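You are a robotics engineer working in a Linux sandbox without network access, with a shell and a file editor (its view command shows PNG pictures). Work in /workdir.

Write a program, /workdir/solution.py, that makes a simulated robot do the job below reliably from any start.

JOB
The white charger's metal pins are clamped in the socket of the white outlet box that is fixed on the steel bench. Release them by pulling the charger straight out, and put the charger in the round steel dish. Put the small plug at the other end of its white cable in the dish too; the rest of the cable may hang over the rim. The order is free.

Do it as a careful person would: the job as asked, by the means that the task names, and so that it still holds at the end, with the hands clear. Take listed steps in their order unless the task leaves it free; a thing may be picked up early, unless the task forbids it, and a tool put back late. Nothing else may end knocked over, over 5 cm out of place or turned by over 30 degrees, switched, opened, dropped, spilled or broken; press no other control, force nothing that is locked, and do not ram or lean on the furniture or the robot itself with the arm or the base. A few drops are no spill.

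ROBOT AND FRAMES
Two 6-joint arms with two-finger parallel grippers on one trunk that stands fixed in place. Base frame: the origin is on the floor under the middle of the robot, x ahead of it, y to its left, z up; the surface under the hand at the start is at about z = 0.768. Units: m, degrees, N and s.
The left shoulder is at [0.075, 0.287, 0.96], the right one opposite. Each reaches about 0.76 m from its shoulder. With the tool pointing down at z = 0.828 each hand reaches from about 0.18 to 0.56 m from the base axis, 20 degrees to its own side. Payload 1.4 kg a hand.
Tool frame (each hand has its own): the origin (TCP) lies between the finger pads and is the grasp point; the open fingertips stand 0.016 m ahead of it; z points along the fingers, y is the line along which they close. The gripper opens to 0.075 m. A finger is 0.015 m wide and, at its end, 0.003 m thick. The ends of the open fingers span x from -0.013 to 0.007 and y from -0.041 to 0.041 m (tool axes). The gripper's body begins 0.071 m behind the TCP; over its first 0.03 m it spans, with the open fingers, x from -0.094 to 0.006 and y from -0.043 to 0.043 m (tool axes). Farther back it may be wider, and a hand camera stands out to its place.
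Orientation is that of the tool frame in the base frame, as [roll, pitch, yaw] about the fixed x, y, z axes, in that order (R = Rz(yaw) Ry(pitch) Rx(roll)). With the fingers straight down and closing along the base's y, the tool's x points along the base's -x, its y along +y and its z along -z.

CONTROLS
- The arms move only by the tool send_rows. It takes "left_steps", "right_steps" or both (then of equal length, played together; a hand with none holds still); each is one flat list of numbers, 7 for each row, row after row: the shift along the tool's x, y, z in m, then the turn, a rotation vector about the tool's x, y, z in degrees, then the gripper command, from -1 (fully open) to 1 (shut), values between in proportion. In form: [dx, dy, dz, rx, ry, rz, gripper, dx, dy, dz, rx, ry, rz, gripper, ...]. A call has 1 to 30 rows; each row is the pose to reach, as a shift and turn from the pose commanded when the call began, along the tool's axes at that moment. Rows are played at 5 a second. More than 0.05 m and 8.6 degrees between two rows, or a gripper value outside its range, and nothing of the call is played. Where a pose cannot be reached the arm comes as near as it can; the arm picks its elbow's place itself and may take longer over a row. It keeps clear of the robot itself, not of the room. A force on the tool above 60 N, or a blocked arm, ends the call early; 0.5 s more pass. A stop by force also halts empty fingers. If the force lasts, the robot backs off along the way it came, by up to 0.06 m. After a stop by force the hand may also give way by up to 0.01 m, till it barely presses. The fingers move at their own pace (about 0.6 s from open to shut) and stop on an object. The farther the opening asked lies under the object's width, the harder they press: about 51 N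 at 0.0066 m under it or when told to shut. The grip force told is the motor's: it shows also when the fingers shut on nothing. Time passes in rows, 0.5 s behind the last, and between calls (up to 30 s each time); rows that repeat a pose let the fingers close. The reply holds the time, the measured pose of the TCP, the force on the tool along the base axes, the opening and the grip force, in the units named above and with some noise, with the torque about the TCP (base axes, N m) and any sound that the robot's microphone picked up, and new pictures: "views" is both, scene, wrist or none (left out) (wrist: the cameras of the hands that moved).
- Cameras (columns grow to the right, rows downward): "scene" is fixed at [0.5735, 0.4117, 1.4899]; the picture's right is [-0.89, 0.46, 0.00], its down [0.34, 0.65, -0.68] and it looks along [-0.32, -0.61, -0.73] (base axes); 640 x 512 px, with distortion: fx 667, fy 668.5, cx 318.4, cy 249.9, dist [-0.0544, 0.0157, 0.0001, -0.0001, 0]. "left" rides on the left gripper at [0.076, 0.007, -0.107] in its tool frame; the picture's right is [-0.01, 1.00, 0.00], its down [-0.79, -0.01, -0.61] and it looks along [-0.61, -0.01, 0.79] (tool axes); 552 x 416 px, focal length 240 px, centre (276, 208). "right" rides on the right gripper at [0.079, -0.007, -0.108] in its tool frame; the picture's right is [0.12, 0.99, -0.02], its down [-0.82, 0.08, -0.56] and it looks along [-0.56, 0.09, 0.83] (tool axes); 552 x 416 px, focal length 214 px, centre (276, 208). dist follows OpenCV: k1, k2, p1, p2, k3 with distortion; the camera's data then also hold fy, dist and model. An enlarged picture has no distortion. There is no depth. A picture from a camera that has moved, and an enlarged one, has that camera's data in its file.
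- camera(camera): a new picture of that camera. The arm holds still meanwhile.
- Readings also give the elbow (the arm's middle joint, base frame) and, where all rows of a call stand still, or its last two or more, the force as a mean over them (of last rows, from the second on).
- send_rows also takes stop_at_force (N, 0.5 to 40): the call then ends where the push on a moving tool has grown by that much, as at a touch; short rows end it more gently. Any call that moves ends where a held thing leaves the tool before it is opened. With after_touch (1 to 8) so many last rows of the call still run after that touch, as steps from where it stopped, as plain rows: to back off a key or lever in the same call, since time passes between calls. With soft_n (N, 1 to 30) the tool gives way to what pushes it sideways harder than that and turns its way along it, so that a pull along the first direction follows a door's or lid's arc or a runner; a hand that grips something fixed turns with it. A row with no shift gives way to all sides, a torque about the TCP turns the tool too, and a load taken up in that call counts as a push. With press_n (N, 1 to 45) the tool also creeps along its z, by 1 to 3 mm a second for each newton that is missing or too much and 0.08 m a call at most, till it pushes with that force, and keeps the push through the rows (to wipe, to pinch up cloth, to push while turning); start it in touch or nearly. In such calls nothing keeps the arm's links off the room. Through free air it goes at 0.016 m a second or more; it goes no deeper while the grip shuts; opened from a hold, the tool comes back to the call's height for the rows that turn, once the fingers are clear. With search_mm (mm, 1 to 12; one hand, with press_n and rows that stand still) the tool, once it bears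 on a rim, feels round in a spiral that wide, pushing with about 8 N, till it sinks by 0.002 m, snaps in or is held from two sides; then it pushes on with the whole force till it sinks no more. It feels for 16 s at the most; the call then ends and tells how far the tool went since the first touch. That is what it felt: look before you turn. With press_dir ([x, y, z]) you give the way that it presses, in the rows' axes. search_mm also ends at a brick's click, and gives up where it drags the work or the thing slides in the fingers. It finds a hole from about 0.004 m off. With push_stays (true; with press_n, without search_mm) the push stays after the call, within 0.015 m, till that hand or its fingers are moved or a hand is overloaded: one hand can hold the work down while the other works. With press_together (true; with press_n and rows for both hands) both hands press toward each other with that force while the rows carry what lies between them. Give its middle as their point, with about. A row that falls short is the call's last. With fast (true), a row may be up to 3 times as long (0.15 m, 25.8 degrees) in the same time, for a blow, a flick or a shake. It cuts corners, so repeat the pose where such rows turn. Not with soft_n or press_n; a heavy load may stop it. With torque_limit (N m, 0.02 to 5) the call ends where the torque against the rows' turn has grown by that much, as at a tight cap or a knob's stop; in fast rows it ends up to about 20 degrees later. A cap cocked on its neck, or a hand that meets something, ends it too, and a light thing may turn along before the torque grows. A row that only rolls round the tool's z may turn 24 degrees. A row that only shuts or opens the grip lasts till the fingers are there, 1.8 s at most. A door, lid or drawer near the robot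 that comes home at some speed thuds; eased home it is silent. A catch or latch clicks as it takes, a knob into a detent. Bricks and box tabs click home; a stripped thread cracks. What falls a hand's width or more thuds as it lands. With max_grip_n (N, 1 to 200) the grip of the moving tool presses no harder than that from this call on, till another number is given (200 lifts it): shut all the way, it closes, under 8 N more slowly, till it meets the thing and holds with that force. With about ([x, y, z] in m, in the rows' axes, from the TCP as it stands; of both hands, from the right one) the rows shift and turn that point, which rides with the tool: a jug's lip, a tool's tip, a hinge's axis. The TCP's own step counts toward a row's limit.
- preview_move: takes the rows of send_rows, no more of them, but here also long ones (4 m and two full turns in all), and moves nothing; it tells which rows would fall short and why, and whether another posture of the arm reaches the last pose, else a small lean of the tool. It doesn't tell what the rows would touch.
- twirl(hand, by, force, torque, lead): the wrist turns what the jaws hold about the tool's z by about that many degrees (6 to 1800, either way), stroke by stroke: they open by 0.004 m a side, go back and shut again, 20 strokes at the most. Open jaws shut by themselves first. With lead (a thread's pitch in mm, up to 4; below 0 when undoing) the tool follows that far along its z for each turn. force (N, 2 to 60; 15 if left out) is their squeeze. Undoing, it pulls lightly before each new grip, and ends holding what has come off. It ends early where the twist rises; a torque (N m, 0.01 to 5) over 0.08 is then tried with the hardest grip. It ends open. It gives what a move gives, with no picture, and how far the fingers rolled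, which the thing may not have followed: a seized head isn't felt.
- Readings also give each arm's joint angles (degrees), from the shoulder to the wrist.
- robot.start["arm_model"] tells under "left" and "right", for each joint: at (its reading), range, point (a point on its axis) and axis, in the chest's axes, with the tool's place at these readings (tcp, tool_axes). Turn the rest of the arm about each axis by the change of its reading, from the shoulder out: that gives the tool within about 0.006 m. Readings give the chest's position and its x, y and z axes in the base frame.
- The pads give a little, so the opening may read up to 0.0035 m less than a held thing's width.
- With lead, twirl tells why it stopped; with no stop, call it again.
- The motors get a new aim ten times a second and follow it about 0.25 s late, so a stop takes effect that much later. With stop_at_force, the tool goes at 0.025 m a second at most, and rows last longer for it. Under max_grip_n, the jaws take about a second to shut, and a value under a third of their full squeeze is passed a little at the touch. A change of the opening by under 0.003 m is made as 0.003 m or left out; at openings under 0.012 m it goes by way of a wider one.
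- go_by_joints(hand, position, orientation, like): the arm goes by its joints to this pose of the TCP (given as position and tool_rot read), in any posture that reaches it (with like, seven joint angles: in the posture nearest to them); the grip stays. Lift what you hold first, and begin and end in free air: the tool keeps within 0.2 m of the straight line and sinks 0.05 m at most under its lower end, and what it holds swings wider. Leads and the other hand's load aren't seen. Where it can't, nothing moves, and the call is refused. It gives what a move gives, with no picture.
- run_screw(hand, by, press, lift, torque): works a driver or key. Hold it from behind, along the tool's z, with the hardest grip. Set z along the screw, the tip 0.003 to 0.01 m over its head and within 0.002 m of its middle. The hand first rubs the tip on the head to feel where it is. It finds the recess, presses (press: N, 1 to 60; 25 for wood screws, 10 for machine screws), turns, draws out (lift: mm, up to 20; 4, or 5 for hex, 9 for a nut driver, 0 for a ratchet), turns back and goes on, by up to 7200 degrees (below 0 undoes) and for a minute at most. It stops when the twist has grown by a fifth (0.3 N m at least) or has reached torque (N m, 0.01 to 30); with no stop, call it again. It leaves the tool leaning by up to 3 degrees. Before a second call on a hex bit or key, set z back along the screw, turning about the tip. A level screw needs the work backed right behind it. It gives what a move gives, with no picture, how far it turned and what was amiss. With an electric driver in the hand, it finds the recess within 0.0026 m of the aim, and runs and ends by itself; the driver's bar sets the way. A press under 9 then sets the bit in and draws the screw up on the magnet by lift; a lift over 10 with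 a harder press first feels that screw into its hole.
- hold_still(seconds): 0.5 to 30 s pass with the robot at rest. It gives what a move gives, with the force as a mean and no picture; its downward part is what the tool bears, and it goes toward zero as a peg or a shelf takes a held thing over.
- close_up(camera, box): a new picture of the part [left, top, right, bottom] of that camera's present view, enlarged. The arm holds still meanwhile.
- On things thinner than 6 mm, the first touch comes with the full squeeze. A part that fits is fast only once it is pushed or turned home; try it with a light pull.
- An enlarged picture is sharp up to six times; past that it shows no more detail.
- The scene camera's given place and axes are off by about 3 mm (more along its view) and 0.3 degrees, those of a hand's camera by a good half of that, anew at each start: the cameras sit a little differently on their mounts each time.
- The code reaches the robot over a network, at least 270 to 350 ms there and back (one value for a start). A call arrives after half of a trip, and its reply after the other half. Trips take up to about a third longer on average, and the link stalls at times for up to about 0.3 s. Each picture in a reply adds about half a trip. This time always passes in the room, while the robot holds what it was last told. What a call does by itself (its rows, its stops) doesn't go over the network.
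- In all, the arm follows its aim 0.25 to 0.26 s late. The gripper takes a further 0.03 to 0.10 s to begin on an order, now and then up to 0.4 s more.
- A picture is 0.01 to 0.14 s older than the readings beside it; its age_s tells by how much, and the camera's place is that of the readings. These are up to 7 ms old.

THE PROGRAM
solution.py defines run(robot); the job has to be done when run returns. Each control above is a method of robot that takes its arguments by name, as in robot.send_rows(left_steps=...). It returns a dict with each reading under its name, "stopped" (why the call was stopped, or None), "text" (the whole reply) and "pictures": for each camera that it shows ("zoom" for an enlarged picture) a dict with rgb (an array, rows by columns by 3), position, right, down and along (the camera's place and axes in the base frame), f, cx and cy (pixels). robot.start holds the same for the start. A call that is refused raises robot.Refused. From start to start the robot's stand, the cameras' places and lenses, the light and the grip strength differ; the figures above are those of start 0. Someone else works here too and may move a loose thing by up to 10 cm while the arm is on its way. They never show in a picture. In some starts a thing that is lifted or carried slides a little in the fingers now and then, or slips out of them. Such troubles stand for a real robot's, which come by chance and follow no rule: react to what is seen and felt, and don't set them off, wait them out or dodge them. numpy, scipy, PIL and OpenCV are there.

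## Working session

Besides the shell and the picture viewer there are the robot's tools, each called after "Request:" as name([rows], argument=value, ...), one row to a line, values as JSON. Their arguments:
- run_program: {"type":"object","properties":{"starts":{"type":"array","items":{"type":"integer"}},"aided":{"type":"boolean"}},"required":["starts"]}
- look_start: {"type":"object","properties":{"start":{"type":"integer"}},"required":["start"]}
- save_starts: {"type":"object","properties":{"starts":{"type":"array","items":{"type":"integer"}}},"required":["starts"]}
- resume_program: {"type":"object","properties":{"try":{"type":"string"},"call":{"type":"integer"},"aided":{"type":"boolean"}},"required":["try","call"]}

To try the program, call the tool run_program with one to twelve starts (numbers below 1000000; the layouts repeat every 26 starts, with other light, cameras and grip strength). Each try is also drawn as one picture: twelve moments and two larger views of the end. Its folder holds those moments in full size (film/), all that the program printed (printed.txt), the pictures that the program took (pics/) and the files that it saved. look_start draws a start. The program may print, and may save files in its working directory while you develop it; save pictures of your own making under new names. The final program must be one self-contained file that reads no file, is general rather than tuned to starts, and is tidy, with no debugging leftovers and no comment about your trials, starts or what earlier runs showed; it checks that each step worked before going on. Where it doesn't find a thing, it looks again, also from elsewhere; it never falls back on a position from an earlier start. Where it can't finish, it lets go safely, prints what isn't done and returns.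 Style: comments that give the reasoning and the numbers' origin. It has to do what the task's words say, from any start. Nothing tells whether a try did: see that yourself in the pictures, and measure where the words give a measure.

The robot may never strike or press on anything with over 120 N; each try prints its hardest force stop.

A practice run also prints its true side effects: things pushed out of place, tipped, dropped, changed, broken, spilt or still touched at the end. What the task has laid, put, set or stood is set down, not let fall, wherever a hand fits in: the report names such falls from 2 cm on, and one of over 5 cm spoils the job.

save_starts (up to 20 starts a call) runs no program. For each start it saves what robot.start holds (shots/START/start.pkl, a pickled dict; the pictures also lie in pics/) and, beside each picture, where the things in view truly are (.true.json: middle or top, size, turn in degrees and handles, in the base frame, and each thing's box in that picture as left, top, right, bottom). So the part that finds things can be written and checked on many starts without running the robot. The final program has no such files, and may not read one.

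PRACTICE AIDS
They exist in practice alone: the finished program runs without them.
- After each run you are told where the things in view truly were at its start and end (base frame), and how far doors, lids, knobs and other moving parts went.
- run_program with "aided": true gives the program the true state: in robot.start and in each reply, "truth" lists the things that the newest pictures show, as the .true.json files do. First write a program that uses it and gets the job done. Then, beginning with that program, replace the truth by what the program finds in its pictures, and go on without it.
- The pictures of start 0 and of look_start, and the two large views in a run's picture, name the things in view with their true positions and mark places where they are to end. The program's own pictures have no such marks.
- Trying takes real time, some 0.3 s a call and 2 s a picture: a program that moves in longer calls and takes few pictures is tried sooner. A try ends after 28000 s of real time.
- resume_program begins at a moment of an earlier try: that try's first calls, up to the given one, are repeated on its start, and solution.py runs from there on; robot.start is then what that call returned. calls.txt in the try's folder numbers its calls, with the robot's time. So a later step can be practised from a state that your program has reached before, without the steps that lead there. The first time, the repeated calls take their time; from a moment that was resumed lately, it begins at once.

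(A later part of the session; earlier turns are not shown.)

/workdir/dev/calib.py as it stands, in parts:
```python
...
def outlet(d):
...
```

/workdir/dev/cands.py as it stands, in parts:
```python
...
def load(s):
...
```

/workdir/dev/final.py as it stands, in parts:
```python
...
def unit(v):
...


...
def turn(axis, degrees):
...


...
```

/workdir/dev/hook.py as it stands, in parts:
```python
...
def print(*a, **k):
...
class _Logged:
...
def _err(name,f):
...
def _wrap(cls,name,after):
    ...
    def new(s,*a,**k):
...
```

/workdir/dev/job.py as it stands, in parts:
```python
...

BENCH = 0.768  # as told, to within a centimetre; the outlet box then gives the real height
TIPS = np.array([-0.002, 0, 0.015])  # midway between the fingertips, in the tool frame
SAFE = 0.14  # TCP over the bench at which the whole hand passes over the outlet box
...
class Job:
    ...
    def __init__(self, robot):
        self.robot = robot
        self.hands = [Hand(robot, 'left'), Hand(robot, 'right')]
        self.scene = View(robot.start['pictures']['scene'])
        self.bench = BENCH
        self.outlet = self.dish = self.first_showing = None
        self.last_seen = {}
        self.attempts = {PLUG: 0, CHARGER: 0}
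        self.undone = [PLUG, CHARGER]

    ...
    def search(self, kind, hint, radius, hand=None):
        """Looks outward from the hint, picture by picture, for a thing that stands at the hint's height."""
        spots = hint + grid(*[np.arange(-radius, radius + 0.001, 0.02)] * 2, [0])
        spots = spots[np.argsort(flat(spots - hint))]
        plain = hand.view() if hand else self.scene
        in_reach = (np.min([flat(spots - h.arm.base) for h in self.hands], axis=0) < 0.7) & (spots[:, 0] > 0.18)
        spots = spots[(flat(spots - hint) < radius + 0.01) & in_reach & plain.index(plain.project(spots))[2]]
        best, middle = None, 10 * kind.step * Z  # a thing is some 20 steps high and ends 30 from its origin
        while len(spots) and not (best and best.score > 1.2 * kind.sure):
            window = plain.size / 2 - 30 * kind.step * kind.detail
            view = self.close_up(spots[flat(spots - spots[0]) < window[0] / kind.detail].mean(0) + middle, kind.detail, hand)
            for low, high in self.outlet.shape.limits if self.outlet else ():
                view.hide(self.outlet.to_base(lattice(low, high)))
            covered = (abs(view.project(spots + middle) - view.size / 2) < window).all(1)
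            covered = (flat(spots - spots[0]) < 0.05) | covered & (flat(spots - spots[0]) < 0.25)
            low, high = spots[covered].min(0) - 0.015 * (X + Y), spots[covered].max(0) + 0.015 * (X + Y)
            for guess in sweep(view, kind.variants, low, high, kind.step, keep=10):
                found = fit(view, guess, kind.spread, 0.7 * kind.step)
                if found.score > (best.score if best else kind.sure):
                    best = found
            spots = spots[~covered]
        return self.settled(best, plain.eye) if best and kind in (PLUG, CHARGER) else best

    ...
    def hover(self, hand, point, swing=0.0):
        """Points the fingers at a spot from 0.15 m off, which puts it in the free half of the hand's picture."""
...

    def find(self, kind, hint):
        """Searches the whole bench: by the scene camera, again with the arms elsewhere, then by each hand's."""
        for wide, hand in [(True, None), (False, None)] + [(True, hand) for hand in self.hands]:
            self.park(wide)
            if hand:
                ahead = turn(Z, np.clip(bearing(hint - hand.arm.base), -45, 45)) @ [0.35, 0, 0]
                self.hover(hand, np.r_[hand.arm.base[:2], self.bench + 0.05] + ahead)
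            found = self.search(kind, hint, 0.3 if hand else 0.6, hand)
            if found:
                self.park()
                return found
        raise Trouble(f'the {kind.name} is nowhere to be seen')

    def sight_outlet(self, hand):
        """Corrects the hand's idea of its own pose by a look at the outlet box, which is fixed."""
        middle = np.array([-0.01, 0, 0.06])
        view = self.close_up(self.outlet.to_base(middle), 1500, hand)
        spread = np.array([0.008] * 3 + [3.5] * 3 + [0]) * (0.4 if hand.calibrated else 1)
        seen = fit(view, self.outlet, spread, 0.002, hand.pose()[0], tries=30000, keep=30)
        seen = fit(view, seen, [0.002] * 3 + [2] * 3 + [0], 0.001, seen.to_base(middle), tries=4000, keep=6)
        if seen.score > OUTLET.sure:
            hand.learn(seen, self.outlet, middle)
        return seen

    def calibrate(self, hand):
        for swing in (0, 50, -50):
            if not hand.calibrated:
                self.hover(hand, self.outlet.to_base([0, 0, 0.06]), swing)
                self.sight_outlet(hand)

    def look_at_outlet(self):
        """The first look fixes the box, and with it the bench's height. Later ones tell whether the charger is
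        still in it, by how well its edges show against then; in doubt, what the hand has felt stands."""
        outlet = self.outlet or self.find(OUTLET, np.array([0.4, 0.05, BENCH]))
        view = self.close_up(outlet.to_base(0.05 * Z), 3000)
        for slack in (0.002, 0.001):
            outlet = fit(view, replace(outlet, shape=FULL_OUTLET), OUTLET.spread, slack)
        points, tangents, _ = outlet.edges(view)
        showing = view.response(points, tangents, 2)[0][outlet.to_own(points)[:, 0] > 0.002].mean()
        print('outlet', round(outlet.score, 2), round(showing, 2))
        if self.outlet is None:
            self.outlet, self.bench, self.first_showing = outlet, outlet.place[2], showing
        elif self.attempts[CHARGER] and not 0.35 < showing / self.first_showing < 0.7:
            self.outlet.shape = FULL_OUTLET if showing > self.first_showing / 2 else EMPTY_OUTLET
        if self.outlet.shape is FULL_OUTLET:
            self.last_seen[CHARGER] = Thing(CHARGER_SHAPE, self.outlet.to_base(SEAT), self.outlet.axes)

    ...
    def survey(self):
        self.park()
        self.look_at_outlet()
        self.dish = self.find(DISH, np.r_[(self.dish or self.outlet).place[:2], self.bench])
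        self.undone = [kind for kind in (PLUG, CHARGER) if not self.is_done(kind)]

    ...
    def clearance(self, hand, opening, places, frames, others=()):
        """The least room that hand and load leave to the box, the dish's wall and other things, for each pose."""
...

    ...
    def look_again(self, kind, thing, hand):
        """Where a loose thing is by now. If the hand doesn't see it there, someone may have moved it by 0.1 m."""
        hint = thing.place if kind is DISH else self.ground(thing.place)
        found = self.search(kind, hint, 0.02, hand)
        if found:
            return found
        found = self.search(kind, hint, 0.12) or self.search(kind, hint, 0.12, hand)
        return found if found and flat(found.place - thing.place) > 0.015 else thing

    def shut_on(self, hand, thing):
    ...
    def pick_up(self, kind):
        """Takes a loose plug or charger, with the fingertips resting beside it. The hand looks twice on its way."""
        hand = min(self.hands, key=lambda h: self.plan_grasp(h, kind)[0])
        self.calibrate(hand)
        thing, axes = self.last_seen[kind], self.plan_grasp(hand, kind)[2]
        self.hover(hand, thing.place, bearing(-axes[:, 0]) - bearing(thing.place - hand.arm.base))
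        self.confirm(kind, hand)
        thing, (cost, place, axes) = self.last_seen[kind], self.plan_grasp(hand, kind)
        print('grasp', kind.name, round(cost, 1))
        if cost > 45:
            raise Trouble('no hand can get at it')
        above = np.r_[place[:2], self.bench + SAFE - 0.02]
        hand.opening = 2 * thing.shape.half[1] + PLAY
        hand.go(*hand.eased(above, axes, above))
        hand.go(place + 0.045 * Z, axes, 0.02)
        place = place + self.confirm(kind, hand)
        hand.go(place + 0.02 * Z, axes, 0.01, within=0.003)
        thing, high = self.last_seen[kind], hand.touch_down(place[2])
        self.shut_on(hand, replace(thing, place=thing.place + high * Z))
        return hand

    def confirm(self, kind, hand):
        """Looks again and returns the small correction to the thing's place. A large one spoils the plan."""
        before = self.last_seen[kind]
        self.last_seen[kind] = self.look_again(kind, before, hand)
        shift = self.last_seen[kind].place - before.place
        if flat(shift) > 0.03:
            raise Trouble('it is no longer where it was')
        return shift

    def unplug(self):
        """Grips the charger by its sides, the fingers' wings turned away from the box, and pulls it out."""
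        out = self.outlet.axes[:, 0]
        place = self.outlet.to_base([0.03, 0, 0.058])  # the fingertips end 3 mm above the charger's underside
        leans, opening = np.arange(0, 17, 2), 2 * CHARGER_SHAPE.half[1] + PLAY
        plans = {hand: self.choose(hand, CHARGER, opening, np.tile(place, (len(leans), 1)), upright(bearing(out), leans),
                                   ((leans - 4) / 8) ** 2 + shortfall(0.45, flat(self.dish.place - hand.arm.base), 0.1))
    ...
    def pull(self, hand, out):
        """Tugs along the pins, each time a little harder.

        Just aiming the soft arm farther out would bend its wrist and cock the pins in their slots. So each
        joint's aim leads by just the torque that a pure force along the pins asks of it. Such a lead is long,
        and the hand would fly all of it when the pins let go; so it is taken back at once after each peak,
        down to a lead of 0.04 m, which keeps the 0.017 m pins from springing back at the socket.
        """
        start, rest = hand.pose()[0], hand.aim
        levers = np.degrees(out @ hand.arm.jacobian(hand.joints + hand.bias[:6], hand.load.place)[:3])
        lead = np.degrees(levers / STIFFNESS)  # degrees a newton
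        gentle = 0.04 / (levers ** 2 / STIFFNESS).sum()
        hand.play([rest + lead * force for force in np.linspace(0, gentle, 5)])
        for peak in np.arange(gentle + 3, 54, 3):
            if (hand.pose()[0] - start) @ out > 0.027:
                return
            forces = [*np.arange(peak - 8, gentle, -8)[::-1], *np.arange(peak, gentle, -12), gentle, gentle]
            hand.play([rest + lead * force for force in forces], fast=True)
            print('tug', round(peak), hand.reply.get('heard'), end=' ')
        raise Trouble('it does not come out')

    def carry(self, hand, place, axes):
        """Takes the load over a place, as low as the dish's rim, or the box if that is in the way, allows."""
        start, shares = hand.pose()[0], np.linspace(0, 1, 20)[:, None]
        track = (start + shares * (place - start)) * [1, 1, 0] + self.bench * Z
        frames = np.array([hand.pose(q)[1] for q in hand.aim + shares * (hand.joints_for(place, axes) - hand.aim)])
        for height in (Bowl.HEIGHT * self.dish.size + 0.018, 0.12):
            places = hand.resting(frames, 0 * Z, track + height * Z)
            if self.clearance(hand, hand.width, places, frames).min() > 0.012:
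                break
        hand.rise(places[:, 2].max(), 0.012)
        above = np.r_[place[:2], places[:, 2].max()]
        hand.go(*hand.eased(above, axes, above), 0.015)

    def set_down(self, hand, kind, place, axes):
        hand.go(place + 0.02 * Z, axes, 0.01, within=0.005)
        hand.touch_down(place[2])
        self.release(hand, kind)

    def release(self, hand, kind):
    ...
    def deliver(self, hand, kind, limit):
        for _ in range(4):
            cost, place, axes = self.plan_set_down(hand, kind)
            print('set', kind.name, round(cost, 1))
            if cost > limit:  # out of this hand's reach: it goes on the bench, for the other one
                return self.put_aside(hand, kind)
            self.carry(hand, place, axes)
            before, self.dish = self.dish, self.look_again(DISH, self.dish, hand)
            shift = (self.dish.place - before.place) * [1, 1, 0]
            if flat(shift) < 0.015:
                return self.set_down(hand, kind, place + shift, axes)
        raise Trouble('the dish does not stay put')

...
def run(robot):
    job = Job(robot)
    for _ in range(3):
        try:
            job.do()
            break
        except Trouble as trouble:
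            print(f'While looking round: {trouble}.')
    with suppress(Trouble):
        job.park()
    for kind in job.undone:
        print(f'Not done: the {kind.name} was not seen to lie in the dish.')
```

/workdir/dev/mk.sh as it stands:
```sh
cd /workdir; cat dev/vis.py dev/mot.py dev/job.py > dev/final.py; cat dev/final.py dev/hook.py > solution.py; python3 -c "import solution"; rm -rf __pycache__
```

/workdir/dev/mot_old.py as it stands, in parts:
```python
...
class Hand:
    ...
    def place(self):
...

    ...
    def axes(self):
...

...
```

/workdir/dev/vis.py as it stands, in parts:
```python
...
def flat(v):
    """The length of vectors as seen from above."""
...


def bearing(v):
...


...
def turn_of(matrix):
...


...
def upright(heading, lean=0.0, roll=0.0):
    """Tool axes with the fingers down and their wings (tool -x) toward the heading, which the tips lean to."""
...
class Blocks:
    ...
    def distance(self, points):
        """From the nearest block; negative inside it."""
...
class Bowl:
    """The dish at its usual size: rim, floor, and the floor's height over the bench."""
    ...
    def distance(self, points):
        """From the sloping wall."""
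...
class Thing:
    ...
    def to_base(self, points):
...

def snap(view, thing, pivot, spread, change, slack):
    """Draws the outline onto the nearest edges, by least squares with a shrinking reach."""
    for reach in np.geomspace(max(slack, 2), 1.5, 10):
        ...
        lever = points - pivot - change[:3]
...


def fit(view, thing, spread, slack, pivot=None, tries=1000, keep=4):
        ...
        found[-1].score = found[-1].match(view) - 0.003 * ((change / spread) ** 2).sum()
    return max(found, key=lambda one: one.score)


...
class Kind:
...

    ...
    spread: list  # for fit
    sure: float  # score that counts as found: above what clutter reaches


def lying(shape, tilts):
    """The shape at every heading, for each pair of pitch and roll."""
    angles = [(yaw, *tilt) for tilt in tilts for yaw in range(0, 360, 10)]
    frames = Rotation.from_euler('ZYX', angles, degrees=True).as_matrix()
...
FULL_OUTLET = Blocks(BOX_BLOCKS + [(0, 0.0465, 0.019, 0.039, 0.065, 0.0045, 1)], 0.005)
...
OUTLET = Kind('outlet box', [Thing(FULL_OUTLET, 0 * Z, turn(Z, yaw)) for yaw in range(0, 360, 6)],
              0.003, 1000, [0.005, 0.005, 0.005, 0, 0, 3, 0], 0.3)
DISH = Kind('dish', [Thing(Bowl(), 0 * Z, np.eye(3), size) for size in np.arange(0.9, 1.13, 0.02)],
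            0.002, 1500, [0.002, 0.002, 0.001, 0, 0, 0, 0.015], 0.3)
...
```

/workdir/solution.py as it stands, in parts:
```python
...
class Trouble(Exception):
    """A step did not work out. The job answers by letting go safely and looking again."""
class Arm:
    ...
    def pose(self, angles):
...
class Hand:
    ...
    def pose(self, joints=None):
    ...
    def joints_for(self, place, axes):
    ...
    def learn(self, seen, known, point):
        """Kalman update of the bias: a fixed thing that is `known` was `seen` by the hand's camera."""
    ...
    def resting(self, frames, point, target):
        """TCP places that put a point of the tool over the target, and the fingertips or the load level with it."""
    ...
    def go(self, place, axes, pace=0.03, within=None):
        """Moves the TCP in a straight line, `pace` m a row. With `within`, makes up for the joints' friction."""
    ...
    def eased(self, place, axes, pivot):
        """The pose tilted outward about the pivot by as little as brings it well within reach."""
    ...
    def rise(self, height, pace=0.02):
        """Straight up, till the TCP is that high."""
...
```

```bash
cd /workdir && for s in 104 114; do echo == $s; cut -c1-150 runs/020_start$s/trace.txt | grep -v '^outlet' | head -42; done
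```

```text
== 104
3-3 search outlet box 0.6 scene 0.47 err [-1.6 -2.4 -3.3] yaw 0 tilt 90
5-5 search dish 0.6 scene 0.66 err [-2.4 -2.7 -3.1] yaw 0 tilt 0
6-6 search plug 0.6 scene 0.47 err [-5.  -2.3 -4. ] yaw 1 tilt 90
8 sight left 0.55 [-0.7 -2.5  3.8 -4.6 -0.4  6. ] [-7.1  0.1 -3. ] miss [ 8.8 17.3  2.8] [ 3.3  1.7 -5.3] box err [-2.2 -2.9 -4.2] yaw 0 tilt 90
10-10 search plug 0.02 left None true [0.511, 0.012, 0.771] -126.0 tilt 90
11-14 search plug 0.12 scene 0.25 err [-8.9  0.9 -1.5] yaw -3 tilt 90
With the plug: it is no longer where it was.
18-18 search dish 0.6 scene 0.65 err [-2.6 -2.7 -3. ] yaw 0 tilt 0
19-19 search plug 0.6 scene 0.47 err [-5.6 -1.8 -4. ] yaw 1 tilt 90
21-21 search plug 0.02 left 0.5 err [-1.1 -9.9 -4. ] yaw 0 tilt 90
grasp plug 0.1
24-24 search plug 0.02 left 0.5 err [ -2.8 -10.   -4. ] yaw -0 tilt 90
27 touch_down 6 6.7 hd/roll/lean [-35.9  -0.1  40.4]
33 shut left 0.0106 hd/roll/lean [-36.4  -0.7  40.3]
set plug 0.3
FAULT drop plug at r 0.076 width 0.0
With the plug: held thing left.
45-45 search dish 0.6 scene 0.65 err [-2.6 -2.7 -3. ] yaw 0 tilt 0
46-46 search plug 0.6 scene 0.42 err [-4.7 -0.6 -4. ] yaw 1 tilt 90
48 sight right 0.55 [-0.6  0.9 -0.1  0.9  0.1  0.6] [ 2.4 -0.9  0.4] miss [-0.4  8.7  4.7] [ 1.1 -1.3 -0.1] box err [-2.2 -2.9 -4.2] yaw 0 tilt 90
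50-50 search plug 0.02 right 0.46 err [-1.5 -6.8 -4. ] yaw 0 tilt 90
grasp plug 17.0
54-54 search plug 0.02 right 0.42 err [-3.5  1.9 -4. ] yaw 1 tilt 90
60 touch_down 9 -0.6 hd/roll/lean [-53.3   0.3   4.6]
69 shut right 0.0106 hd/roll/lean [-53.2  -0.8   4.4]
set plug 0.7
73-73 search dish 0.02 right 0.58 err [-0.4 -0.2 -2.2] yaw 0 tilt 0
set plug 0.9
75-75 search dish 0.02 right 0.56 err [-2.7 -0.4 -2.3] yaw 0 tilt 0
78 touch_down 8 -0.0 hd/roll/lean [-79.6  -5.2  15. ]
91-91 search dish 0.6 scene 0.65 err [-2.2 -3.1 -3.3] yaw 0 tilt 0
92-92 search plug 0.06 scene 0.39 err [-3.4 -6.3 -7.5] yaw -1 tilt 81
96 sight right 0.54 [-0.2  0.8 -0.2  0.6 -1.1  0.9] [ 0.1 -0.8 -0.2] miss [-0.9  0.9  0.6] [ 1.2  2.1 -0.9] box err [-2.2 -2.9 -4.2] yaw 0 tilt 90
99 sight right 0.54 [-0.1  0.5 -0.   0.  -1.5  0.9] [-1.8 -1.5 -1.6] miss [ 0.1 -1.   0.6] [-0.4  1.5 -0.1] box err [-2.2 -2.9 -4.2] yaw 0 tilt 90
104 shut right 0.0376 hd/roll/lean [43.3  0.4  3.7]
tug 8 None tug 11 None tug 14 None tug 17 None    heard 111 pop
tug 20 pop set charger 0.7
FAULT drop charger at r 0.076 width 0.0376
With the charger: held thing left.
120 touch_down 7 15.1 hd/roll/lean [74.6 -3.   4.2]
132-132 search dish 0.6 scene 0.66 err [-2.1 -2.8 -3.1] yaw 0 tilt 0
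133-133 search plug 0.06 scene 0.43 err [-2.7 -3.1 -7.5] yaw -0 tilt 82
== 114
4-39 search outlet box 0.6 scene 0.35 err [ 3.5  1.9 -5.2] yaw -0 tilt 90
41-47 search dish 0.6 scene 0.4 err [ 4.5 -2.1 -7.2] yaw 0 tilt 0
48-48 search plug 0.6 scene 0.55 err [ 0.   3.4 -5.9] yaw -0 tilt 90
50 sight left 0.49 [-0.2 -0.5  0.9 -1.5  0.6 -1.7] [-1.1 -0.4 -0.8] miss [-3.6 -4.   1.5] [-1.1  0.9  1.9] box err [ 3.8  1.5 -5.1] yaw 0 tilt 90
52-52 search plug 0.02 left None true [0.541, 0.292, 0.774] -113.0 tilt 90
53-53 search plug 0.12 scene 0.53 err [ 0.1  3.4 -5.9] yaw -0 tilt 90
With the plug: it is no longer where it was.
57-81 search dish 0.6 scene 0.34 err [ 7.6 -1.2 -7.1] yaw 0 tilt 0
82-82 search plug 0.6 scene 0.41 err [ 0.   3.4 -5.9] yaw 0 tilt 90
84-84 search plug 0.02 left 0.43 err [-0.9  2.1 -5.9] yaw 1 tilt 90
grasp plug 12.0
87-87 search plug 0.02 left 0.41 err [-1.3  1.6 -5.9] yaw 1 tilt 90
90 touch_down 7 6.1 hd/roll/lean [-42.3  -9.   10. ]
97 shut left 0.011 hd/roll/lean [-42.4  -8.8  10.2]
set plug 1.0
FAULT drop plug at r 0.035 width 0.0
With the plug: held thing left.
109-109 search dish 0.6 scene 0.37 err [ 6.  -1.8 -7.1] yaw 0 tilt 0
110-110 search plug 0.06 scene None true [0.503, 0.242, 0.797] -141.0 tilt 54
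112-113 search plug 0.06 left None true [0.503, 0.242, 0.797] -141.0 tilt 54
115-115 search plug 0.06 left 0.33 err [  3.7  13.3 -16.4] yaw -16 tilt 54
121 sight left 0.59 [ 0.2  0.4 -0.2 -1.1  0.5 -2.2] [-1.4 -0.4 -3. ] miss [-0.1 -3.7  4.3] [ 0.  -0.2  0.1] box err [ 3.8  1.5 -5.1] yaw 0 tilt 90
124 sight left 0.6 [ 0.2  0.6 -0.4 -0.8  0.3 -2.2] [-0.7 -0.2 -3.4] miss [-0.3  0.2  0.7] [ 0.4 -0.3  0. ] box err [ 3.8  1.5 -5.1] yaw 0 tilt 90
128 shut left 0.0372 hd/roll/lean [7.1 0.5 4.2]
tug 8 None tug 11 None tug 14 None tug 17 None tug 20 None tug 23 None    heard 137 pop
tug 26 pop set charger 0.0
   heard 141 thud
FAULT drop charger at r 0.091 width 0.0
With the charger: held thing left.
148-173 search dish 0.6 scene 0.31 err [ 6.3 -3.5 -7.1] yaw 0 tilt 0
174-174 search plug 0.06 scene None true [0.509, 0.245, 0.798] -130.0 tilt 53
176-177 search plug 0.06 left None true [0.509, 0.245, 0.798] -130.0 tilt 53
179-180 search plug 0.06 left None true [0.509, 0.245, 0.798] -130.0 tilt 53
183-183 search plug 0.12 left 0.35 err [ -0.9   4.8 -17.4] yaw -8 tilt 53
186-186 search charger 0.6 scene 0.57 err [ 10.2  -0.3 -10.6] yaw -94 tilt 80
188-212 search dish 0.6 scene 0.31 err [ 6.5 -3.  -7.1] yaw 0 tilt 0
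213-213 search plug 0.06 scene None true [0.509, 0.245, 0.798] -130.0 tilt 53
215-216 search plug 0.06 left None true [0.509, 0.245, 0.798] -130.0 tilt 53
218-219 search plug 0.06 left None true [0.509, 0.245, 0.798] -130.0 tilt 53
222-229 search plug 0.12 left 0.29 err [ -0.9   5.1 -17.4] yaw -7 tilt 53
232-232 search charger 0.06 scene 0.53 err [ 10.1  -0.3 -10.6] yaw -94 tilt 80
END charger r 16 dz 14 tilt 80; ng plug r 47 dz 5 tilt 53;
```

```bash
cd /workdir && cat > dev/lay.py <<'E'
import sys; sys.path.insert(0,'dev')
import pickle,json,glob,numpy as np
from final import *
np.set_printoptions(precision=2,suppress=True,linewidth=200)
L={}
for s in range(40):
    T={}
    for f in glob.glob(f'shots/{s}/pics/*.true.json'):
        j=json.load(open(f)); j=j if isinstance(j,list) else j.get('things',j)
        for t in j: T[t['name']]=t
    for n in ('white charger','steel parts dish','charging plug'):
        if n in T: L.setdefault(s%26,{}).setdefault(n,[]).append(np.array(T[n]['centre']))
print('same layout spread',max(np.ptp(v,axis=0)[:2].max() for l in L.values() for v in l.values()))
cams={s:pickle.load(open(f'shots/{s}/start.pkl','rb'))['pictures']['scene']['position'] for s in range(40)}
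for d in glob.glob('runs/*'):
    s=int(d.split('start')[1])
    if s not in cams: cams[s]=pickle.load(open(d+'/log.pkl','rb'))[0][2]['pictures']['scene']['position']
sw=np.array([35,-40,70])
for s,eye in sorted(cams.items()):
    if s%26 not in L: continue
    out=[]
    for side in (1,-1):
        pl=np.array([[0.06,0.3*side,1.13]+turn(Z,a*side)@[0.2,0,0] for a in sw])
        g=np.array([np.linalg.norm(np.cross(pl-v[0],unit(eye-v[0])),axis=1) for v in L[s%26].values()]).min(0)
        out.append(g)
    if min(o[0] for o in out)<0.25: print(s,s%26,np.array(eye),*out)
E
python3 dev/lay.py
```

```text
same layout spread 0.013999999999999957
4 4 [0.42 0.57 1.36] [0.17 0.19 0.28] [0.49 0.36 0.58]
7 7 [0.45 0.55 1.32] [0.2  0.19 0.31] [0.45 0.34 0.54]
15 15 [ 0.21 -0.54  1.63] [0.47 0.3  0.57] [0.19 0.13 0.29]
16 16 [ 0.18 -0.53  1.64] [0.48 0.29 0.57] [0.17 0.08 0.27]
28 2 [0.36 0.88 1.5 ] [0.12 0.19 0.22] [0.49 0.37 0.58]
29 3 [0.47 0.55 1.34] [0.23 0.24 0.34] [0.51 0.39 0.6 ]
104 0 [0.48 0.64 1.57] [0.22 0.2  0.34] [0.49 0.37 0.59]
114 10 [0.18 0.69 1.67] [0.13 0.26 0.23] [0.75 0.54 0.85]
1051 11 [0.44 0.53 1.32] [0.19 0.19 0.31] [0.44 0.33 0.53]
1055 15 [ 0.12 -0.5   1.63] [0.46 0.27 0.56] [0.18 0.1  0.28]
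1058 18 [ 0.06 -0.67  1.93] [0.44 0.26 0.54] [0.19 0.1  0.28]
```

```bash
cd /workdir && cp dev/job.py dev/job_c.py && python3 - <<'E'
import re
p='dev/job.py'; s=open(p).read()
def rep(a,b):
    global s
    assert s.count(a)==1,(s.count(a),a)
    s=s.replace(a,b)
def repdef(name,new):
    global s
    m=re.search(r'    def '+name+r'\(.*?(?=\n    def |\n    # ----|\n\ndef )',s,re.S); assert m,name
    s=s[:m.start()]+new.lstrip('\n')+s[m.end():]
repdef('park','''
    def park(self, spot, rank=0):
        """Both hands high and drawn in, each swung out of the scene camera's line of sight to the spot.
        With rank 1 they take their second best places."""
        sight = unit(self.scene.eye - spot)
        for hand in self.hands:
            frames = upright(np.sign(hand.arm.base[1]) * np.array([35, -40, 70]))
            places = np.r_[hand.arm.base[:2], 1.0] - 0.22 * frames[:, :, 0]
            gaps = np.linalg.norm(np.cross(places + 0.13 * Z - spot, sight), axis=1)  # from the middle of the hand
            best = np.argsort(-np.minimum(gaps, 0.22), kind='stable')[rank]
            if np.linalg.norm(hand.pose()[0] - places[best]) > 0.03:
                hand.rise(self.bench + 0.2)
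                hand.go(places[best], frames[best], 0.04)
''')
repdef('find','''
    def find(self, kind, hint):
        """Searches the whole bench: by the scene camera, again with the arms elsewhere, then by each hand's."""
        best = None
        for rank, hand in [(0, None), (1, None)] + [(0, hand) for hand in self.hands]:
            if not kind.is_plain(best):
                self.park(hint, rank)
                if hand:
                    ahead = turn(Z, np.clip(bearing(hint - hand.arm.base), -45, 45)) @ [MIDDLE[0], 0, 0]
                    self.hover(hand, np.r_[hand.arm.base[:2], self.bench + 0.05] + ahead)
                best = better(best, self.search(kind, hint, 0.3 if hand else 0.6, hand))
        if not best:
            raise Trouble(f'the {kind.name} is nowhere to be seen')
        self.park(best.place)
        return best
''')
rep("while len(spots) and not (best and best.score > 1.2 * kind.sure):","while len(spots) and not kind.is_plain(best):")
rep("""                if found.score > (best.score if best else kind.sure):
                    best = found
""","""                if found.score > kind.sure:
                    best = better(best, found)
""")
rep("self.find(OUTLET, np.array([0.4, 0.05, BENCH]))\n","self.find(OUTLET, MIDDLE)\n        self.park(outlet.place)\n")
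rep("        self.park()\n        found = found or","        self.park(floor)\n        found = found or")
rep("        self.park()\n        self.look_at_outlet()","        self.look_at_outlet()")
rep("job.park()","job.park(job.dish.place if job.dish else MIDDLE)")
rep("BENCH = 0.768  # as told, to within a centimetre; the outlet box then gives the real height\n",
    "MIDDLE = np.array([0.37, 0, 0.768])  # of the told reach, at the bench's told height; the outlet box gives the real one\n")
rep("self.bench = BENCH","self.bench = MIDDLE[2]")
rep("        print('outlet', round(outlet.score, 2), round(showing, 2))\n","")
rep("        print('grasp', kind.name, round(cost, 1))\n","")
rep("            print('tug', round(peak), hand.reply.get('heard'), end=' ')\n","")
rep("            print('set', kind.name, round(cost, 1))\n","")
rep("            hand.learn(seen, self.outlet, middle)\n        return seen\n","            hand.learn(seen, self.outlet, middle)\n")
rep("        return found if found and flat(found.place - thing.place) > 0.015 else thing\n","        return found if found and flat(found.place - thing.place) > 0.015 else None\n")
rep("self.look_again(DISH, self.dish, hand)\n","self.look_again(DISH, self.dish, hand) or self.dish\n")
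repdef('confirm','''
    def confirm(self, kind, hand):
        """Looks again and returns the small correction to the thing's place. A large one spoils the plan."""
        before, dish = self.last_seen[kind], self.dish
        if dish.distance(before.place) < 0.05:  # the rim may hide it, but then shows the same error of the hand
            self.dish = self.search(DISH, dish.place, 0.02, hand) or dish
        found = self.look_again(kind, before, hand)
        if not (found or kind.is_plain(before)):
            raise Trouble('a second look does not bear out the first')
        self.last_seen[kind] = found or replace(before, place=before.place + (self.dish.place - dish.place) * [1, 1, 0])
        shift = self.last_seen[kind].place - before.place
        if flat(shift) > 0.03:
            raise Trouble('it is no longer where it was')
        return shift
''')
repdef('carry','''
    def carry(self, hand, place, axes):
        """Takes the load over a place, just above the dish's rim, so that it cannot fall far. If the box is in
        the way, it goes round the front or, failing that, over the top."""
        start, shares = hand.pose()[0], np.linspace(0, 1, 21)[:, None]
        track = (start + shares * (place - start)) * [1, 1, 0] + self.bench * Z
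        bulge = (1 - abs(2 * shares - 1)) * self.outlet.axes[:, 0]
        frames = np.array([hand.pose(q)[1] for q in hand.aim + shares * (hand.joints_for(place, axes) - hand.aim)])
        low = Bowl.HEIGHT * self.dish.size + 0.018
        for height, detour in ((low, 0), (low, 0.03), (low, 0.06), (0.12, 0)):
            places = hand.resting(frames, 0 * Z, track + height * Z + detour * bulge)
            if self.clearance(hand, hand.width, places, frames).min() > 0.012:
                break
        places[:, 2] = places[:, 2].max()
        hand.rise(places[0, 2], 0.012)
        for k in (10, 20) if detour else (20,):
            hand.go(*hand.eased(places[k], frames[k], places[k]), 0.015)
''')
open(p,'w').write(s)
p='dev/vis.py'; s=open(p).read()
rep("""    sure: float  # score that counts as found: above what clutter reaches
""","""    sure: float  # score that counts as found: above what clutter reaches

    def is_plain(self, found):
        \"\"\"Whether a find is so good that there is no need to look on for a better one.\"\"\"
        return found is not None and found.score > 1.2 * self.sure
""")
rep("""def snap(view""","""def better(*finds):
    return max(filter(None, finds), key=lambda found: found.score, default=None)


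def snap(view""")
rep("    return max(found, key=lambda one: one.score)\n","    return better(*found)\n")
open(p,'w').write(s)
p='dev/hook.py'; s=open(p).read()
m=re.search(r"_wrap\(Job,'sight_outlet'.*\n",s)
s=s.replace(m.group(0),"""_wrap(Hand,'learn',lambda s,r,n,seen,known,pt: print(n-1,'sight',s.name,round(float(seen.score),2),s.bias[:6],s.bias[6:]*1000,'miss',(seen.to_base(pt)-known.to_base(pt))*1000,turn_of(seen.axes@known.axes.T),'box',_err('outlet box',known)))
_wrap(Job,'choose',lambda s,r,n,hand,kind,*a: print(n,'choose',hand.name,kind.name,round(float(r[0]),1)))
_wrap(Job,'look_at_outlet',lambda s,r,n: print(n,'outlet',round(float(s.outlet.score),2),'full' if s.outlet.shape is FULL_OUTLET else 'empty'))
_wrap(Job,'pull',lambda s,r,n,*a: print(n,'pull tugs',len(_R.log)-n-1))
_wrap(Job,'carry',lambda s,r,n,hand,*a: print(n,'carry calls',len(_R.log)-n,'height',round(float(hand.pose()[0][2]-s.bench),3)))
_wrap(Job,'park',lambda s,r,n,*a: len(_R.log)>n and print(n,'park',*[round(h.joints[0]) for h in s.hands]))
""")
open(p,'w').write(s)
E
sh dev/mk.sh; cat dev/fault.py >> solution.py; grep -n "def confirm" -A16 dev/job.py
```

```text
269:    def confirm(self, kind, hand):
270-        """Looks again and returns the small correction to the thing's place. A large one spoils the plan."""
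271-        before, dish = self.last_seen[kind], self.dish
272-        if dish.distance(before.place) < 0.05:  # the rim may hide it, but then shows the same error of the hand
273-            self.dish = self.search(DISH, dish.place, 0.02, hand) or dish
274-        found = self.look_again(kind, before, hand)
275-        if not (found or kind.is_plain(before)):
276-            raise Trouble('a second look does not bear out the first')
277-        self.last_seen[kind] = found or replace(before, place=before.place + (self.dish.place - dish.place) * [1, 1, 0])
278-        shift = self.last_seen[kind].place - before.place
279-        if flat(shift) > 0.03:
280-            raise Trouble('it is no longer where it was')
281-        return shift
282-
283-    def unplug(self):
284-        """Grips the charger by its sides, the fingers' wings turned away from the box, and pulls it out."""
285-        out = self.outlet.axes[:, 0]
```

```bash
cd /workdir && python3 - <<'E'
p='dev/job.py'; s=open(p).read()
def rep(a,b):
    global s
    assert s.count(a)==1,(s.count(a),a)
    s=s.replace(a,b)
rep("""                if hand:
                    ahead =""","""                if hand:
                    self.calibrate(hand)
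                    ahead =""")
rep("""            if not hand.calibrated:
                self.hover""","""            if self.outlet and not hand.calibrated:
                self.hover""")
open(p,'w').write(s)
E
sh dev/mk.sh; cat dev/fault.py >> solution.py
```

```text
(no output)
```

Request:
run_program(starts=[104,110,114,122,117,121], aided=true)

```text
start 104: the program ran to its end; ended at 518 s after 247 calls; force stops 0; side effects: none; picture: runs/021_start104/film.png
truly, at the start (base frame, m): white charger middle [0.353, 0.009, 0.82], turned 133.0 degrees; steel parts dish middle [0.476, -0.157, 0.788], turned 133.0 degrees; charging plug middle [0.511, 0.012, 0.771], turned -126.0 degrees; white charging lead middle [0.462, 0.132, 0.774]; small dust brush middle [0.638, -0.027, 0.772], turned -44.0 degrees
truly, at the end (base frame, m): white charger middle [0.449, -0.195, 0.8], turned 62.0 degrees; steel parts dish middle [0.468, -0.18, 0.788], turned 131.0 degrees; charging plug middle [0.494, -0.185, 0.789], turned -168.0 degrees; spray button middle [0.567, -0.508, 0.892], slid to -0.0 (shut 0.0, open 0.005); screen cleaner bottle middle [0.567, -0.508, 0.823], turned 117.0 degrees
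truly, parts that move: spray button slides from 0 (shut) to 5 (open) mm: -0 at the start, -0 to -0 on the way, -0 at the end
12 With the plug: it is no longer where it was.
38 FAULT drop plug at r 0.075 width 0.0
38 With the plug: held thing left.
127 FAULT drop charger at r 0.085 width 0.0
127 With the charger: held thing left.
cpu 196
247 END charger r 24 dz 12 tilt 90; ng plug r 26 dz 1 tilt 76;

start 110: the program ran to its end; ended at 491 s after 248 calls; force stops 0; side effects: none; picture: runs/021_start110/film.png
truly, at the start (base frame, m): white charger middle [0.451, 0.439, 0.828], turned 128.0 degrees; steel parts dish middle [0.559, 0.263, 0.798], turned 128.0 degrees; charging plug middle [0.623, 0.434, 0.779], turned -179.0 degrees; spray button middle [0.563, -0.169, 0.9], slid to -0.0 (shut 0.0, open 0.005); screen cleaner bottle middle [0.563, -0.169, 0.831], turned 139.0 degrees; white charging lead middle [0.597, 0.53, 0.782]
truly, at the end (base frame, m): white charger middle [0.571, 0.259, 0.804], turned 165.0 degrees; steel parts dish middle [0.559, 0.263, 0.798], turned 128.0 degrees; charging plug middle [0.539, 0.273, 0.803], turned 121.0 degrees; white charging lead middle [0.604, 0.421, 0.791]; screen cleaner bottle middle [0.563, -0.169, 0.831], turned 139.0 degrees
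truly, parts that move: spray button slides from 0 (shut) to 5 (open) mm: -0 at the start, -0 to -0 on the way, -0 at the end
26 With the plug: it is no longer where it was.
48 With the plug: the fingers shut to 0.0000 m, so not on the body.
71 With the plug: the fingers shut to 0.0000 m, so not on the body.
104 FAULT drop charger at r 0.114 width 0.0
104 With the charger: held thing left.
172 FAULT drop plug at r 0.127 width 0.0
172 With the plug: held thing left.
199 With the plug: stopped in row 7 (left hand): the held thing left the tool; the commanded pose is now the measured one.
cpu 126
248 END charger r 13 dz 6 tilt 90; ng plug r 22 dz 5 tilt 55;

start 114: the program ran to its end; ended at 600 s after 198 calls; force stops 0; side effects: none; picture: runs/021_start114/film.png
truly, at the start (base frame, m): white charger middle [0.476, 0.419, 0.822], turned 97.0 degrees; steel parts dish middle [0.476, 0.212, 0.793], turned 97.0 degrees; charging plug middle [0.541, 0.292, 0.774], turned -113.0 degrees; spray button middle [0.238, -0.173, 0.894], slid to -0.0 (shut 0.0, open 0.005); screen cleaner bottle middle [0.238, -0.173, 0.825], turned 48.0 degrees; magnifying glass middle [0.591, -0.109, 0.78], turned -153.0 degrees; microfibre cloth middle [0.65, -0.482, 0.773], its own corners [[0.833, -0.631, 0.774], [0.799, -0.309, 0.775], [0.477, -0.338, 0.773], [0.512, -0.659, 0.776]], 100% lying open; blue phone back cover middle [0.716, -0.175, 0.774], turned 136.0 degrees; broken orange pick middle [0.653, -0.001, 0.771], turned 63.0 degrees; new phone battery middle [0.736, -0.052, 0.772], turned 105.0 degrees
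truly, at the end (base frame, m): white charger middle [0.476, 0.419, 0.822], turned 97.0 degrees; steel parts dish middle [0.476, 0.212, 0.793], turned 97.0 degrees; charging plug middle [0.517, 0.252, 0.8], turned -124.0 degrees; spray button middle [0.238, -0.173, 0.894], slid to -0.0 (shut 0.0, open 0.005); screen cleaner bottle middle [0.238, -0.173, 0.825], turned 48.0 degrees; magnifying glass middle [0.591, -0.109, 0.78], turned -153.0 degrees; broken orange pick middle [0.653, -0.001, 0.771], turned 63.0 degrees; blue opening pick middle [0.691, 0.025, 0.771], turned -118.0 degrees; new phone battery middle [0.736, -0.052, 0.772], turned 105.0 degrees; blue phone back cover middle [0.716, -0.175, 0.774], turned 136.0 degrees
truly, parts that move: spray button slides from 0 (shut) to 5 (open) mm: -0 at the start, -0 to -0 on the way, -0 at the end
20 With the plug: it is no longer where it was.
48 FAULT drop plug at r 0.061 width 0.0
48 With the plug: held thing left.
193 With the plug: a pose was out of reach.
194 While looking round: a pose was out of reach.
195 While looking round: a pose was out of reach.
196 While looking round: a pose was out of reach.
197 Not done: the plug was not seen to lie in the dish.
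197 Not done: the charger was not seen to lie in the dish.
cpu 409
198 END charger r 207 dz 29 tilt 90; ng plug r 57 dz 7 tilt 54;

start 122: the program ran to its end; ended at 389 s after 195 calls; force stops 0; side effects: none; picture: runs/021_start122/film.png
truly, at the start (base frame, m): white charger middle [0.412, -0.021, 0.824], turned -130.0 degrees; steel parts dish middle [0.561, 0.122, 0.792], turned -130.0 degrees; charging plug middle [0.438, 0.169, 0.775], turned -29.0 degrees; white charging lead middle [0.313, 0.09, 0.778]; small dust brush middle [0.418, 0.249, 0.776], turned 25.0 degrees; black pry stick middle [0.399, 0.334, 0.775], turned -131.0 degrees; blue opening pick middle [0.515, 0.339, 0.772], turned -57.0 degrees; yellow sim card middle [0.497, 0.428, 0.772], turned 166.0 degrees; green phone middle [0.333, 0.522, 0.779], turned 138.0 degrees
truly, at the end (base frame, m): white charger middle [0.577, 0.103, 0.801], turned -73.0 degrees; steel parts dish middle [0.562, 0.122, 0.792], turned -130.0 degrees; charging plug middle [0.595, 0.143, 0.793], turned -121.0 degrees; green phone middle [0.333, 0.522, 0.779], turned 138.0 degrees; black pry stick middle [0.399, 0.334, 0.775], turned -131.0 degrees; table mat middle [0.264, 0.62, 0.773], turned -130.0 degrees; precision screwdriver middle [0.1, 0.603, 0.778], turned 2.0 degrees; rear frame middle [0.168, 0.655, 0.78], turned -133.0 degrees; yellow sim card middle [0.497, 0.428, 0.772], turned 166.0 degrees; small dust brush middle [0.418, 0.249, 0.776], turned 25.0 degrees; white sim card middle [0.496, 0.527, 0.772], turned -69.0 degrees; blue opening pick middle [0.515, 0.339, 0.772], turned -57.0 degrees; new phone battery middle [0.565, 0.478, 0.773], turned -173.0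 degrees; broken orange pick middle [0.59, 0.407, 0.772], turned 132.0 degrees; white charging lead middle [0.443, 0.116, 0.791]
truly, parts that move: spray button slides from 0 (shut) to 5 (open) mm: -0 at the start, -0 to -0 on the way, -0 at the end
11 With the plug: it is no longer where it was.
36 FAULT drop plug at r 0.103 width 0.0
36 With the plug: held thing left.
147 FAULT drop charger at r 0.149 width 0.0
147 With the charger: held thing left.
cpu 100
195 END charger r 24 dz 9 tilt 82; ng plug r 39 dz 1 tilt 100;

start 117: the program ran to its end; ended at 422 s after 206 calls; force stops 0; side effects: none; picture: runs/021_start117/film.png
truly, at the start (base frame, m): white charger middle [0.549, 0.3, 0.828], turned 92.0 degrees; steel parts dish middle [0.531, 0.094, 0.797], turned 92.0 degrees; charging plug middle [0.647, 0.162, 0.779], turned 175.0 degrees; spray button middle [0.272, -0.233, 0.899], slid to -0.0 (shut 0.0, open 0.005); screen cleaner bottle middle [0.272, -0.233, 0.831], turned 85.0 degrees; magnifying glass middle [0.596, -0.188, 0.785], turned -127.0 degrees
truly, at the end (base frame, m): white charger middle [0.507, 0.099, 0.809], turned 138.0 degrees; steel parts dish middle [0.524, 0.099, 0.797], turned 84.0 degrees; charging plug middle [0.552, 0.068, 0.797], turned -169.0 degrees; spray button middle [0.272, -0.233, 0.899], slid to -0.0 (shut 0.0, open 0.005); screen cleaner bottle middle [0.272, -0.233, 0.831], turned 85.0 degrees
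truly, parts that move: spray button slides from 0 (shut) to 5 (open) mm: -0 at the start, -0 to -0 on the way, -0 at the end
30 With the plug: it is no longer where it was.
56 FAULT drop plug at r 0.074 width 0.0
56 With the plug: held thing left.
85 With the plug: the fingers shut to 0.0000 m, so not on the body.
116 FAULT drop charger at r 0.190 width 0.0
116 With the charger: held thing left.
cpu 121
206 END charger r 17 dz 12 tilt 90; ng plug r 42 dz 0 tilt 72;

start 121: the program ran to its end; ended at 683 s after 294 calls; force stops 0; side effects: none; picture: runs/021_start121/film.png
truly, at the start (base frame, m): white charger middle [0.373, -0.049, 0.82], turned 129.0 degrees; steel parts dish middle [0.482, -0.224, 0.789], turned 129.0 degrees; charging plug middle [0.498, -0.121, 0.771], turned -172.0 degrees; white charging lead middle [0.517, 0.022, 0.774]; small dust brush middle [0.63, -0.096, 0.772], turned -89.0 degrees
truly, at the end (base frame, m): white charger middle [0.489, -0.228, 0.798], turned -179.0 degrees; steel parts dish middle [0.482, -0.224, 0.789], turned 129.0 degrees; charging plug middle [0.446, -0.237, 0.787], turned 165.0 degrees; spray button middle [0.599, -0.615, 0.892], slid to -0.0 (shut 0.0, open 0.005); screen cleaner bottle middle [0.599, -0.615, 0.823], turned 91.0 degrees
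truly, parts that move: spray button slides from 0 (shut) to 5 (open) mm: -0 at the start, -0 to -0 on the way, -0 at the end
12 With the plug: it is no longer where it was.
41 FAULT drop plug at r 0.061 width 0.0105
41 With the plug: held thing left.
168 FAULT drop charger at r 0.168 width 0.0
168 With the charger: held thing left.
cpu 316
294 END charger r 8 dz 9 tilt 81; ng plug r 38 dz -2 tilt 81;
```

```bash
cd /workdir && cut -c1-140 runs/021_start110/trace.txt | grep -v 'outlet \|search dish 0.6\|park\|choose right' | sed -n '1,32p;48,90p'; echo; cut -c1-140 runs/021_start114/trace.txt | grep -v 'choose right'| sed -n '17,70p'
```

```text
21-21 search plug 0.6 scene 0.4 err [-1.1  3.  -5.4] yaw 1 tilt 90
22 choose left plug 34.0
23 sight left 0.64 [ 0.9 -1.7  2.6 -2.4 -1.8 -0.1] [-4.   2.1 -1.8] miss [-1.5 -0.1  1.6] [ 1.3  2.3 -0.6] box err [-1.  -1.4 -5.6] yaw -0 t
24 choose left plug 35.7
25-25 search plug 0.02 left None true [0.623, 0.434, 0.779] -179.0 tilt 90
26-26 search plug 0.12 scene 0.42 err [-1.2  2.9 -5.4] yaw 0 tilt 90
With the plug: it is no longer where it was.
31-31 search plug 0.6 scene 0.41 err [-1.2  3.  -5.4] yaw 0 tilt 90
32 choose left plug 5.7
32 choose left plug 5.7
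33-33 search plug 0.02 left 0.5 err [ 1.4  2.3 -5.4] yaw 1 tilt 90
34 choose left plug 6.0
37-37 search plug 0.02 left 0.41 err [ 1.2 18.4 -5.4] yaw 1 tilt 90
40 touch_down 8 10.2 hd/roll/lean [ 82.1 -12.2  25.1]
With the plug: the fingers shut to 0.0000 m, so not on the body.
56-56 search plug 0.6 scene 0.52 err [-1.7  3.4 -5.4] yaw 1 tilt 90
57 choose left plug 11.9
57 choose left plug 11.9
58-58 search plug 0.02 left 0.5 err [ 2.   2.6 -5.4] yaw 1 tilt 90
59 choose left plug 12.9
61-61 search plug 0.02 left 0.4 err [ 9.5 -7.4 -5.4] yaw 1 tilt 90
64 touch_down 7 12.9 hd/roll/lean [-56.6  12.3  45.6]
With the plug: the fingers shut to 0.0000 m, so not on the body.
79 choose left charger 1.8
81 sight left 0.63 [ 0.6 -0.5  1.1 -2.  -1.5  0.2] [-6.9  0.7 -3.9] miss [-0.2  2.1  5.1] [-0.3 -0.3  0. ] box err [-1.  -1.4 -5.6] yaw -0 t
84 sight left 0.58 [ 0.6 -0.5  1.1 -1.9 -1.6  0.2] [-6.8  0.9 -4.3] miss [-0.  -0.1  0.5] [ 0.2 -0.   0. ] box err [-1.  -1.4 -5.6] yaw -0 t
90 shut left 0.0372 hd/roll/lean [38.   0.1  4.1]
   heard 99 pop
92 pull tugs 7
101 choose left charger 0.0
101 carry calls 2 height 0.076
FAULT drop charger at r 0.114 width 0.0
151 choose left plug 17.7
151 choose left plug 17.7
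152-152 search plug 0.02 left 0.43 err [-1.5  1.6 -5.4] yaw 0 tilt 89
153 choose left plug 17.9
155-155 search plug 0.02 left 0.35 err [ 0.2  2.7 -5.4] yaw -0 tilt 89
159 touch_down 8 4.5 hd/roll/lean [-47.5  11.6  41.4]
167 shut left 0.0101 hd/roll/lean [-47.5  12.7  41.2]
169 choose left plug 25.0
169 carry calls 2 height 0.071
FAULT drop plug at r 0.127 width 0.0
With the plug: held thing left.
180-180 search charger 0.06 scene 0.53 err [-3.8 -1.2 -9.1] yaw 3 tilt 87
181-181 search plug 0.6 scene 0.47 err [-2.3  2.9 -6.4] yaw 2 tilt 88
182 choose left plug 3.6
182 choose left plug 3.6
183-183 search plug 0.02 left 0.52 err [-4.3  0.6 -6.4] yaw -0 tilt 88
184 choose left plug 3.6
186-186 search plug 0.02 left 0.51 err [-3.2  3.8 -6.4] yaw 0 tilt 88
189 touch_down 8 3.9 hd/roll/lean [118.9  -6.3 -15.7]
197 shut left 0.0108 hd/roll/lean [118.7  -5.2 -15.5]
199 choose left plug 2.4
   STOP 199 stopped in row 7 (left hand): the held thing left the tool; the commanded pose is now the measured one
With the plug: stopped in row 7 (left hand): the held thing left the tool; the commanded pose is now the measured one.
207-207 search charger 0.06 scene 0.37 err [-3.6 -1.3 -9.1] yaw 2 tilt 87
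208-208 search plug 0.6 scene 0.47 err [-2.8  3.5 -6.4] yaw 2 tilt 88
209 choose left plug 3.0
209 choose left plug 3.0
210-210 search plug 0.02 left 0.53 err [-4.4  2.  -6.4] yaw 0 tilt 88
211 choose left plug 3.0
213-213 search plug 0.02 left 0.45 err [-3.2  5.  -6.4] yaw 1 tilt 88
216 touch_down 7 4.3 hd/roll/lean [118.9  -6.2 -10.5]
223 shut left 0.0108 hd/roll/lean [118.9  -6.  -10.5]
225 choose left plug 28.9
225 carry calls 2 height 0.069
227-227 search dish 0.02 left 0.54 err [ 0.1 -2.1 -6.9] yaw 0 tilt 0
229 touch_down 7 15.2 hd/roll/lean [ 20.3 -20.6  14.9]
242-242 search plug 0.06 scene None true [0.539, 0.273, 0.803] 121.0 tilt 55
244-244 search plug 0.06 left 0.52 err [  8.9   0.1 -16.9] yaw -3 tilt 55
247-247 search charger 0.06 scene 0.4 err [-2.2 -1.6 -8.1] yaw 1 tilt 90
END charger r 13 dz 6 tilt 90; ng plug r 22 dz 5 tilt 55;

25-25 search plug 0.6 scene 0.51 err [ 0.   3.3 -6. ] yaw -0 tilt 90
26 choose left plug 9.1
26 choose left plug 9.1
27-27 search dish 0.02 left 0.5 err [ 2.5 -1.7 -7.4] yaw 0 tilt 0
28-28 search plug 0.02 left 0.46 err [-0.9  3.7 -6. ] yaw 1 tilt 90
29 choose left plug 9.4
31-31 search dish 0.02 left 0.54 err [ 1.5 -6.7 -7.2] yaw 0 tilt 0
32-32 search plug 0.02 left 0.4 err [-0.5  0.6 -6. ] yaw 1 tilt 90
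36 touch_down 7 6.0 hd/roll/lean [-32.5  -2.9   5.2]
43 shut left 0.0105 hd/roll/lean [-32.5  -2.7   5.5]
45 choose left plug 1.0
45 carry calls 2 height 0.072
FAULT drop plug at r 0.061 width 0.0
With the plug: held thing left.
52 park -39 -35
52 outlet 0.48 full
55-55 search dish 0.6 scene 0.55 err [ 4.7 -2.1 -7.1] yaw 0 tilt 0
56-56 search plug 0.06 scene None true [0.517, 0.252, 0.8] -124.0 tilt 54
58-59 search plug 0.06 left None true [0.517, 0.252, 0.8] -124.0 tilt 54
61-62 search plug 0.06 left None true [0.517, 0.252, 0.8] -124.0 tilt 54
65-72 search plug 0.12 left None true [0.517, 0.252, 0.8] -124.0 tilt 54
73 park -39 -35
75-96 search plug 0.3 scene None true [0.517, 0.252, 0.8] -124.0 tilt 54
97-129 search plug 0.6 scene None true [0.517, 0.252, 0.8] -124.0 tilt 54
130 park 70 40
132-164 search plug 0.6 scene None true [0.517, 0.252, 0.8] -124.0 tilt 54
165 park -39 -35
168-191 search plug 0.3 left None true [0.517, 0.252, 0.8] -124.0 tilt 54
192 park -39 -35
With the plug: a pose was out of reach.
While looking round: a pose was out of reach.
While looking round: a pose was out of reach.
While looking round: a pose was out of reach.
Not done: the plug was not seen to lie in the dish.
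Not done: the charger was not seen to lie in the dish.
END charger r 207 dz 29 tilt 90; ng plug r 57 dz 7 tilt 54;
```

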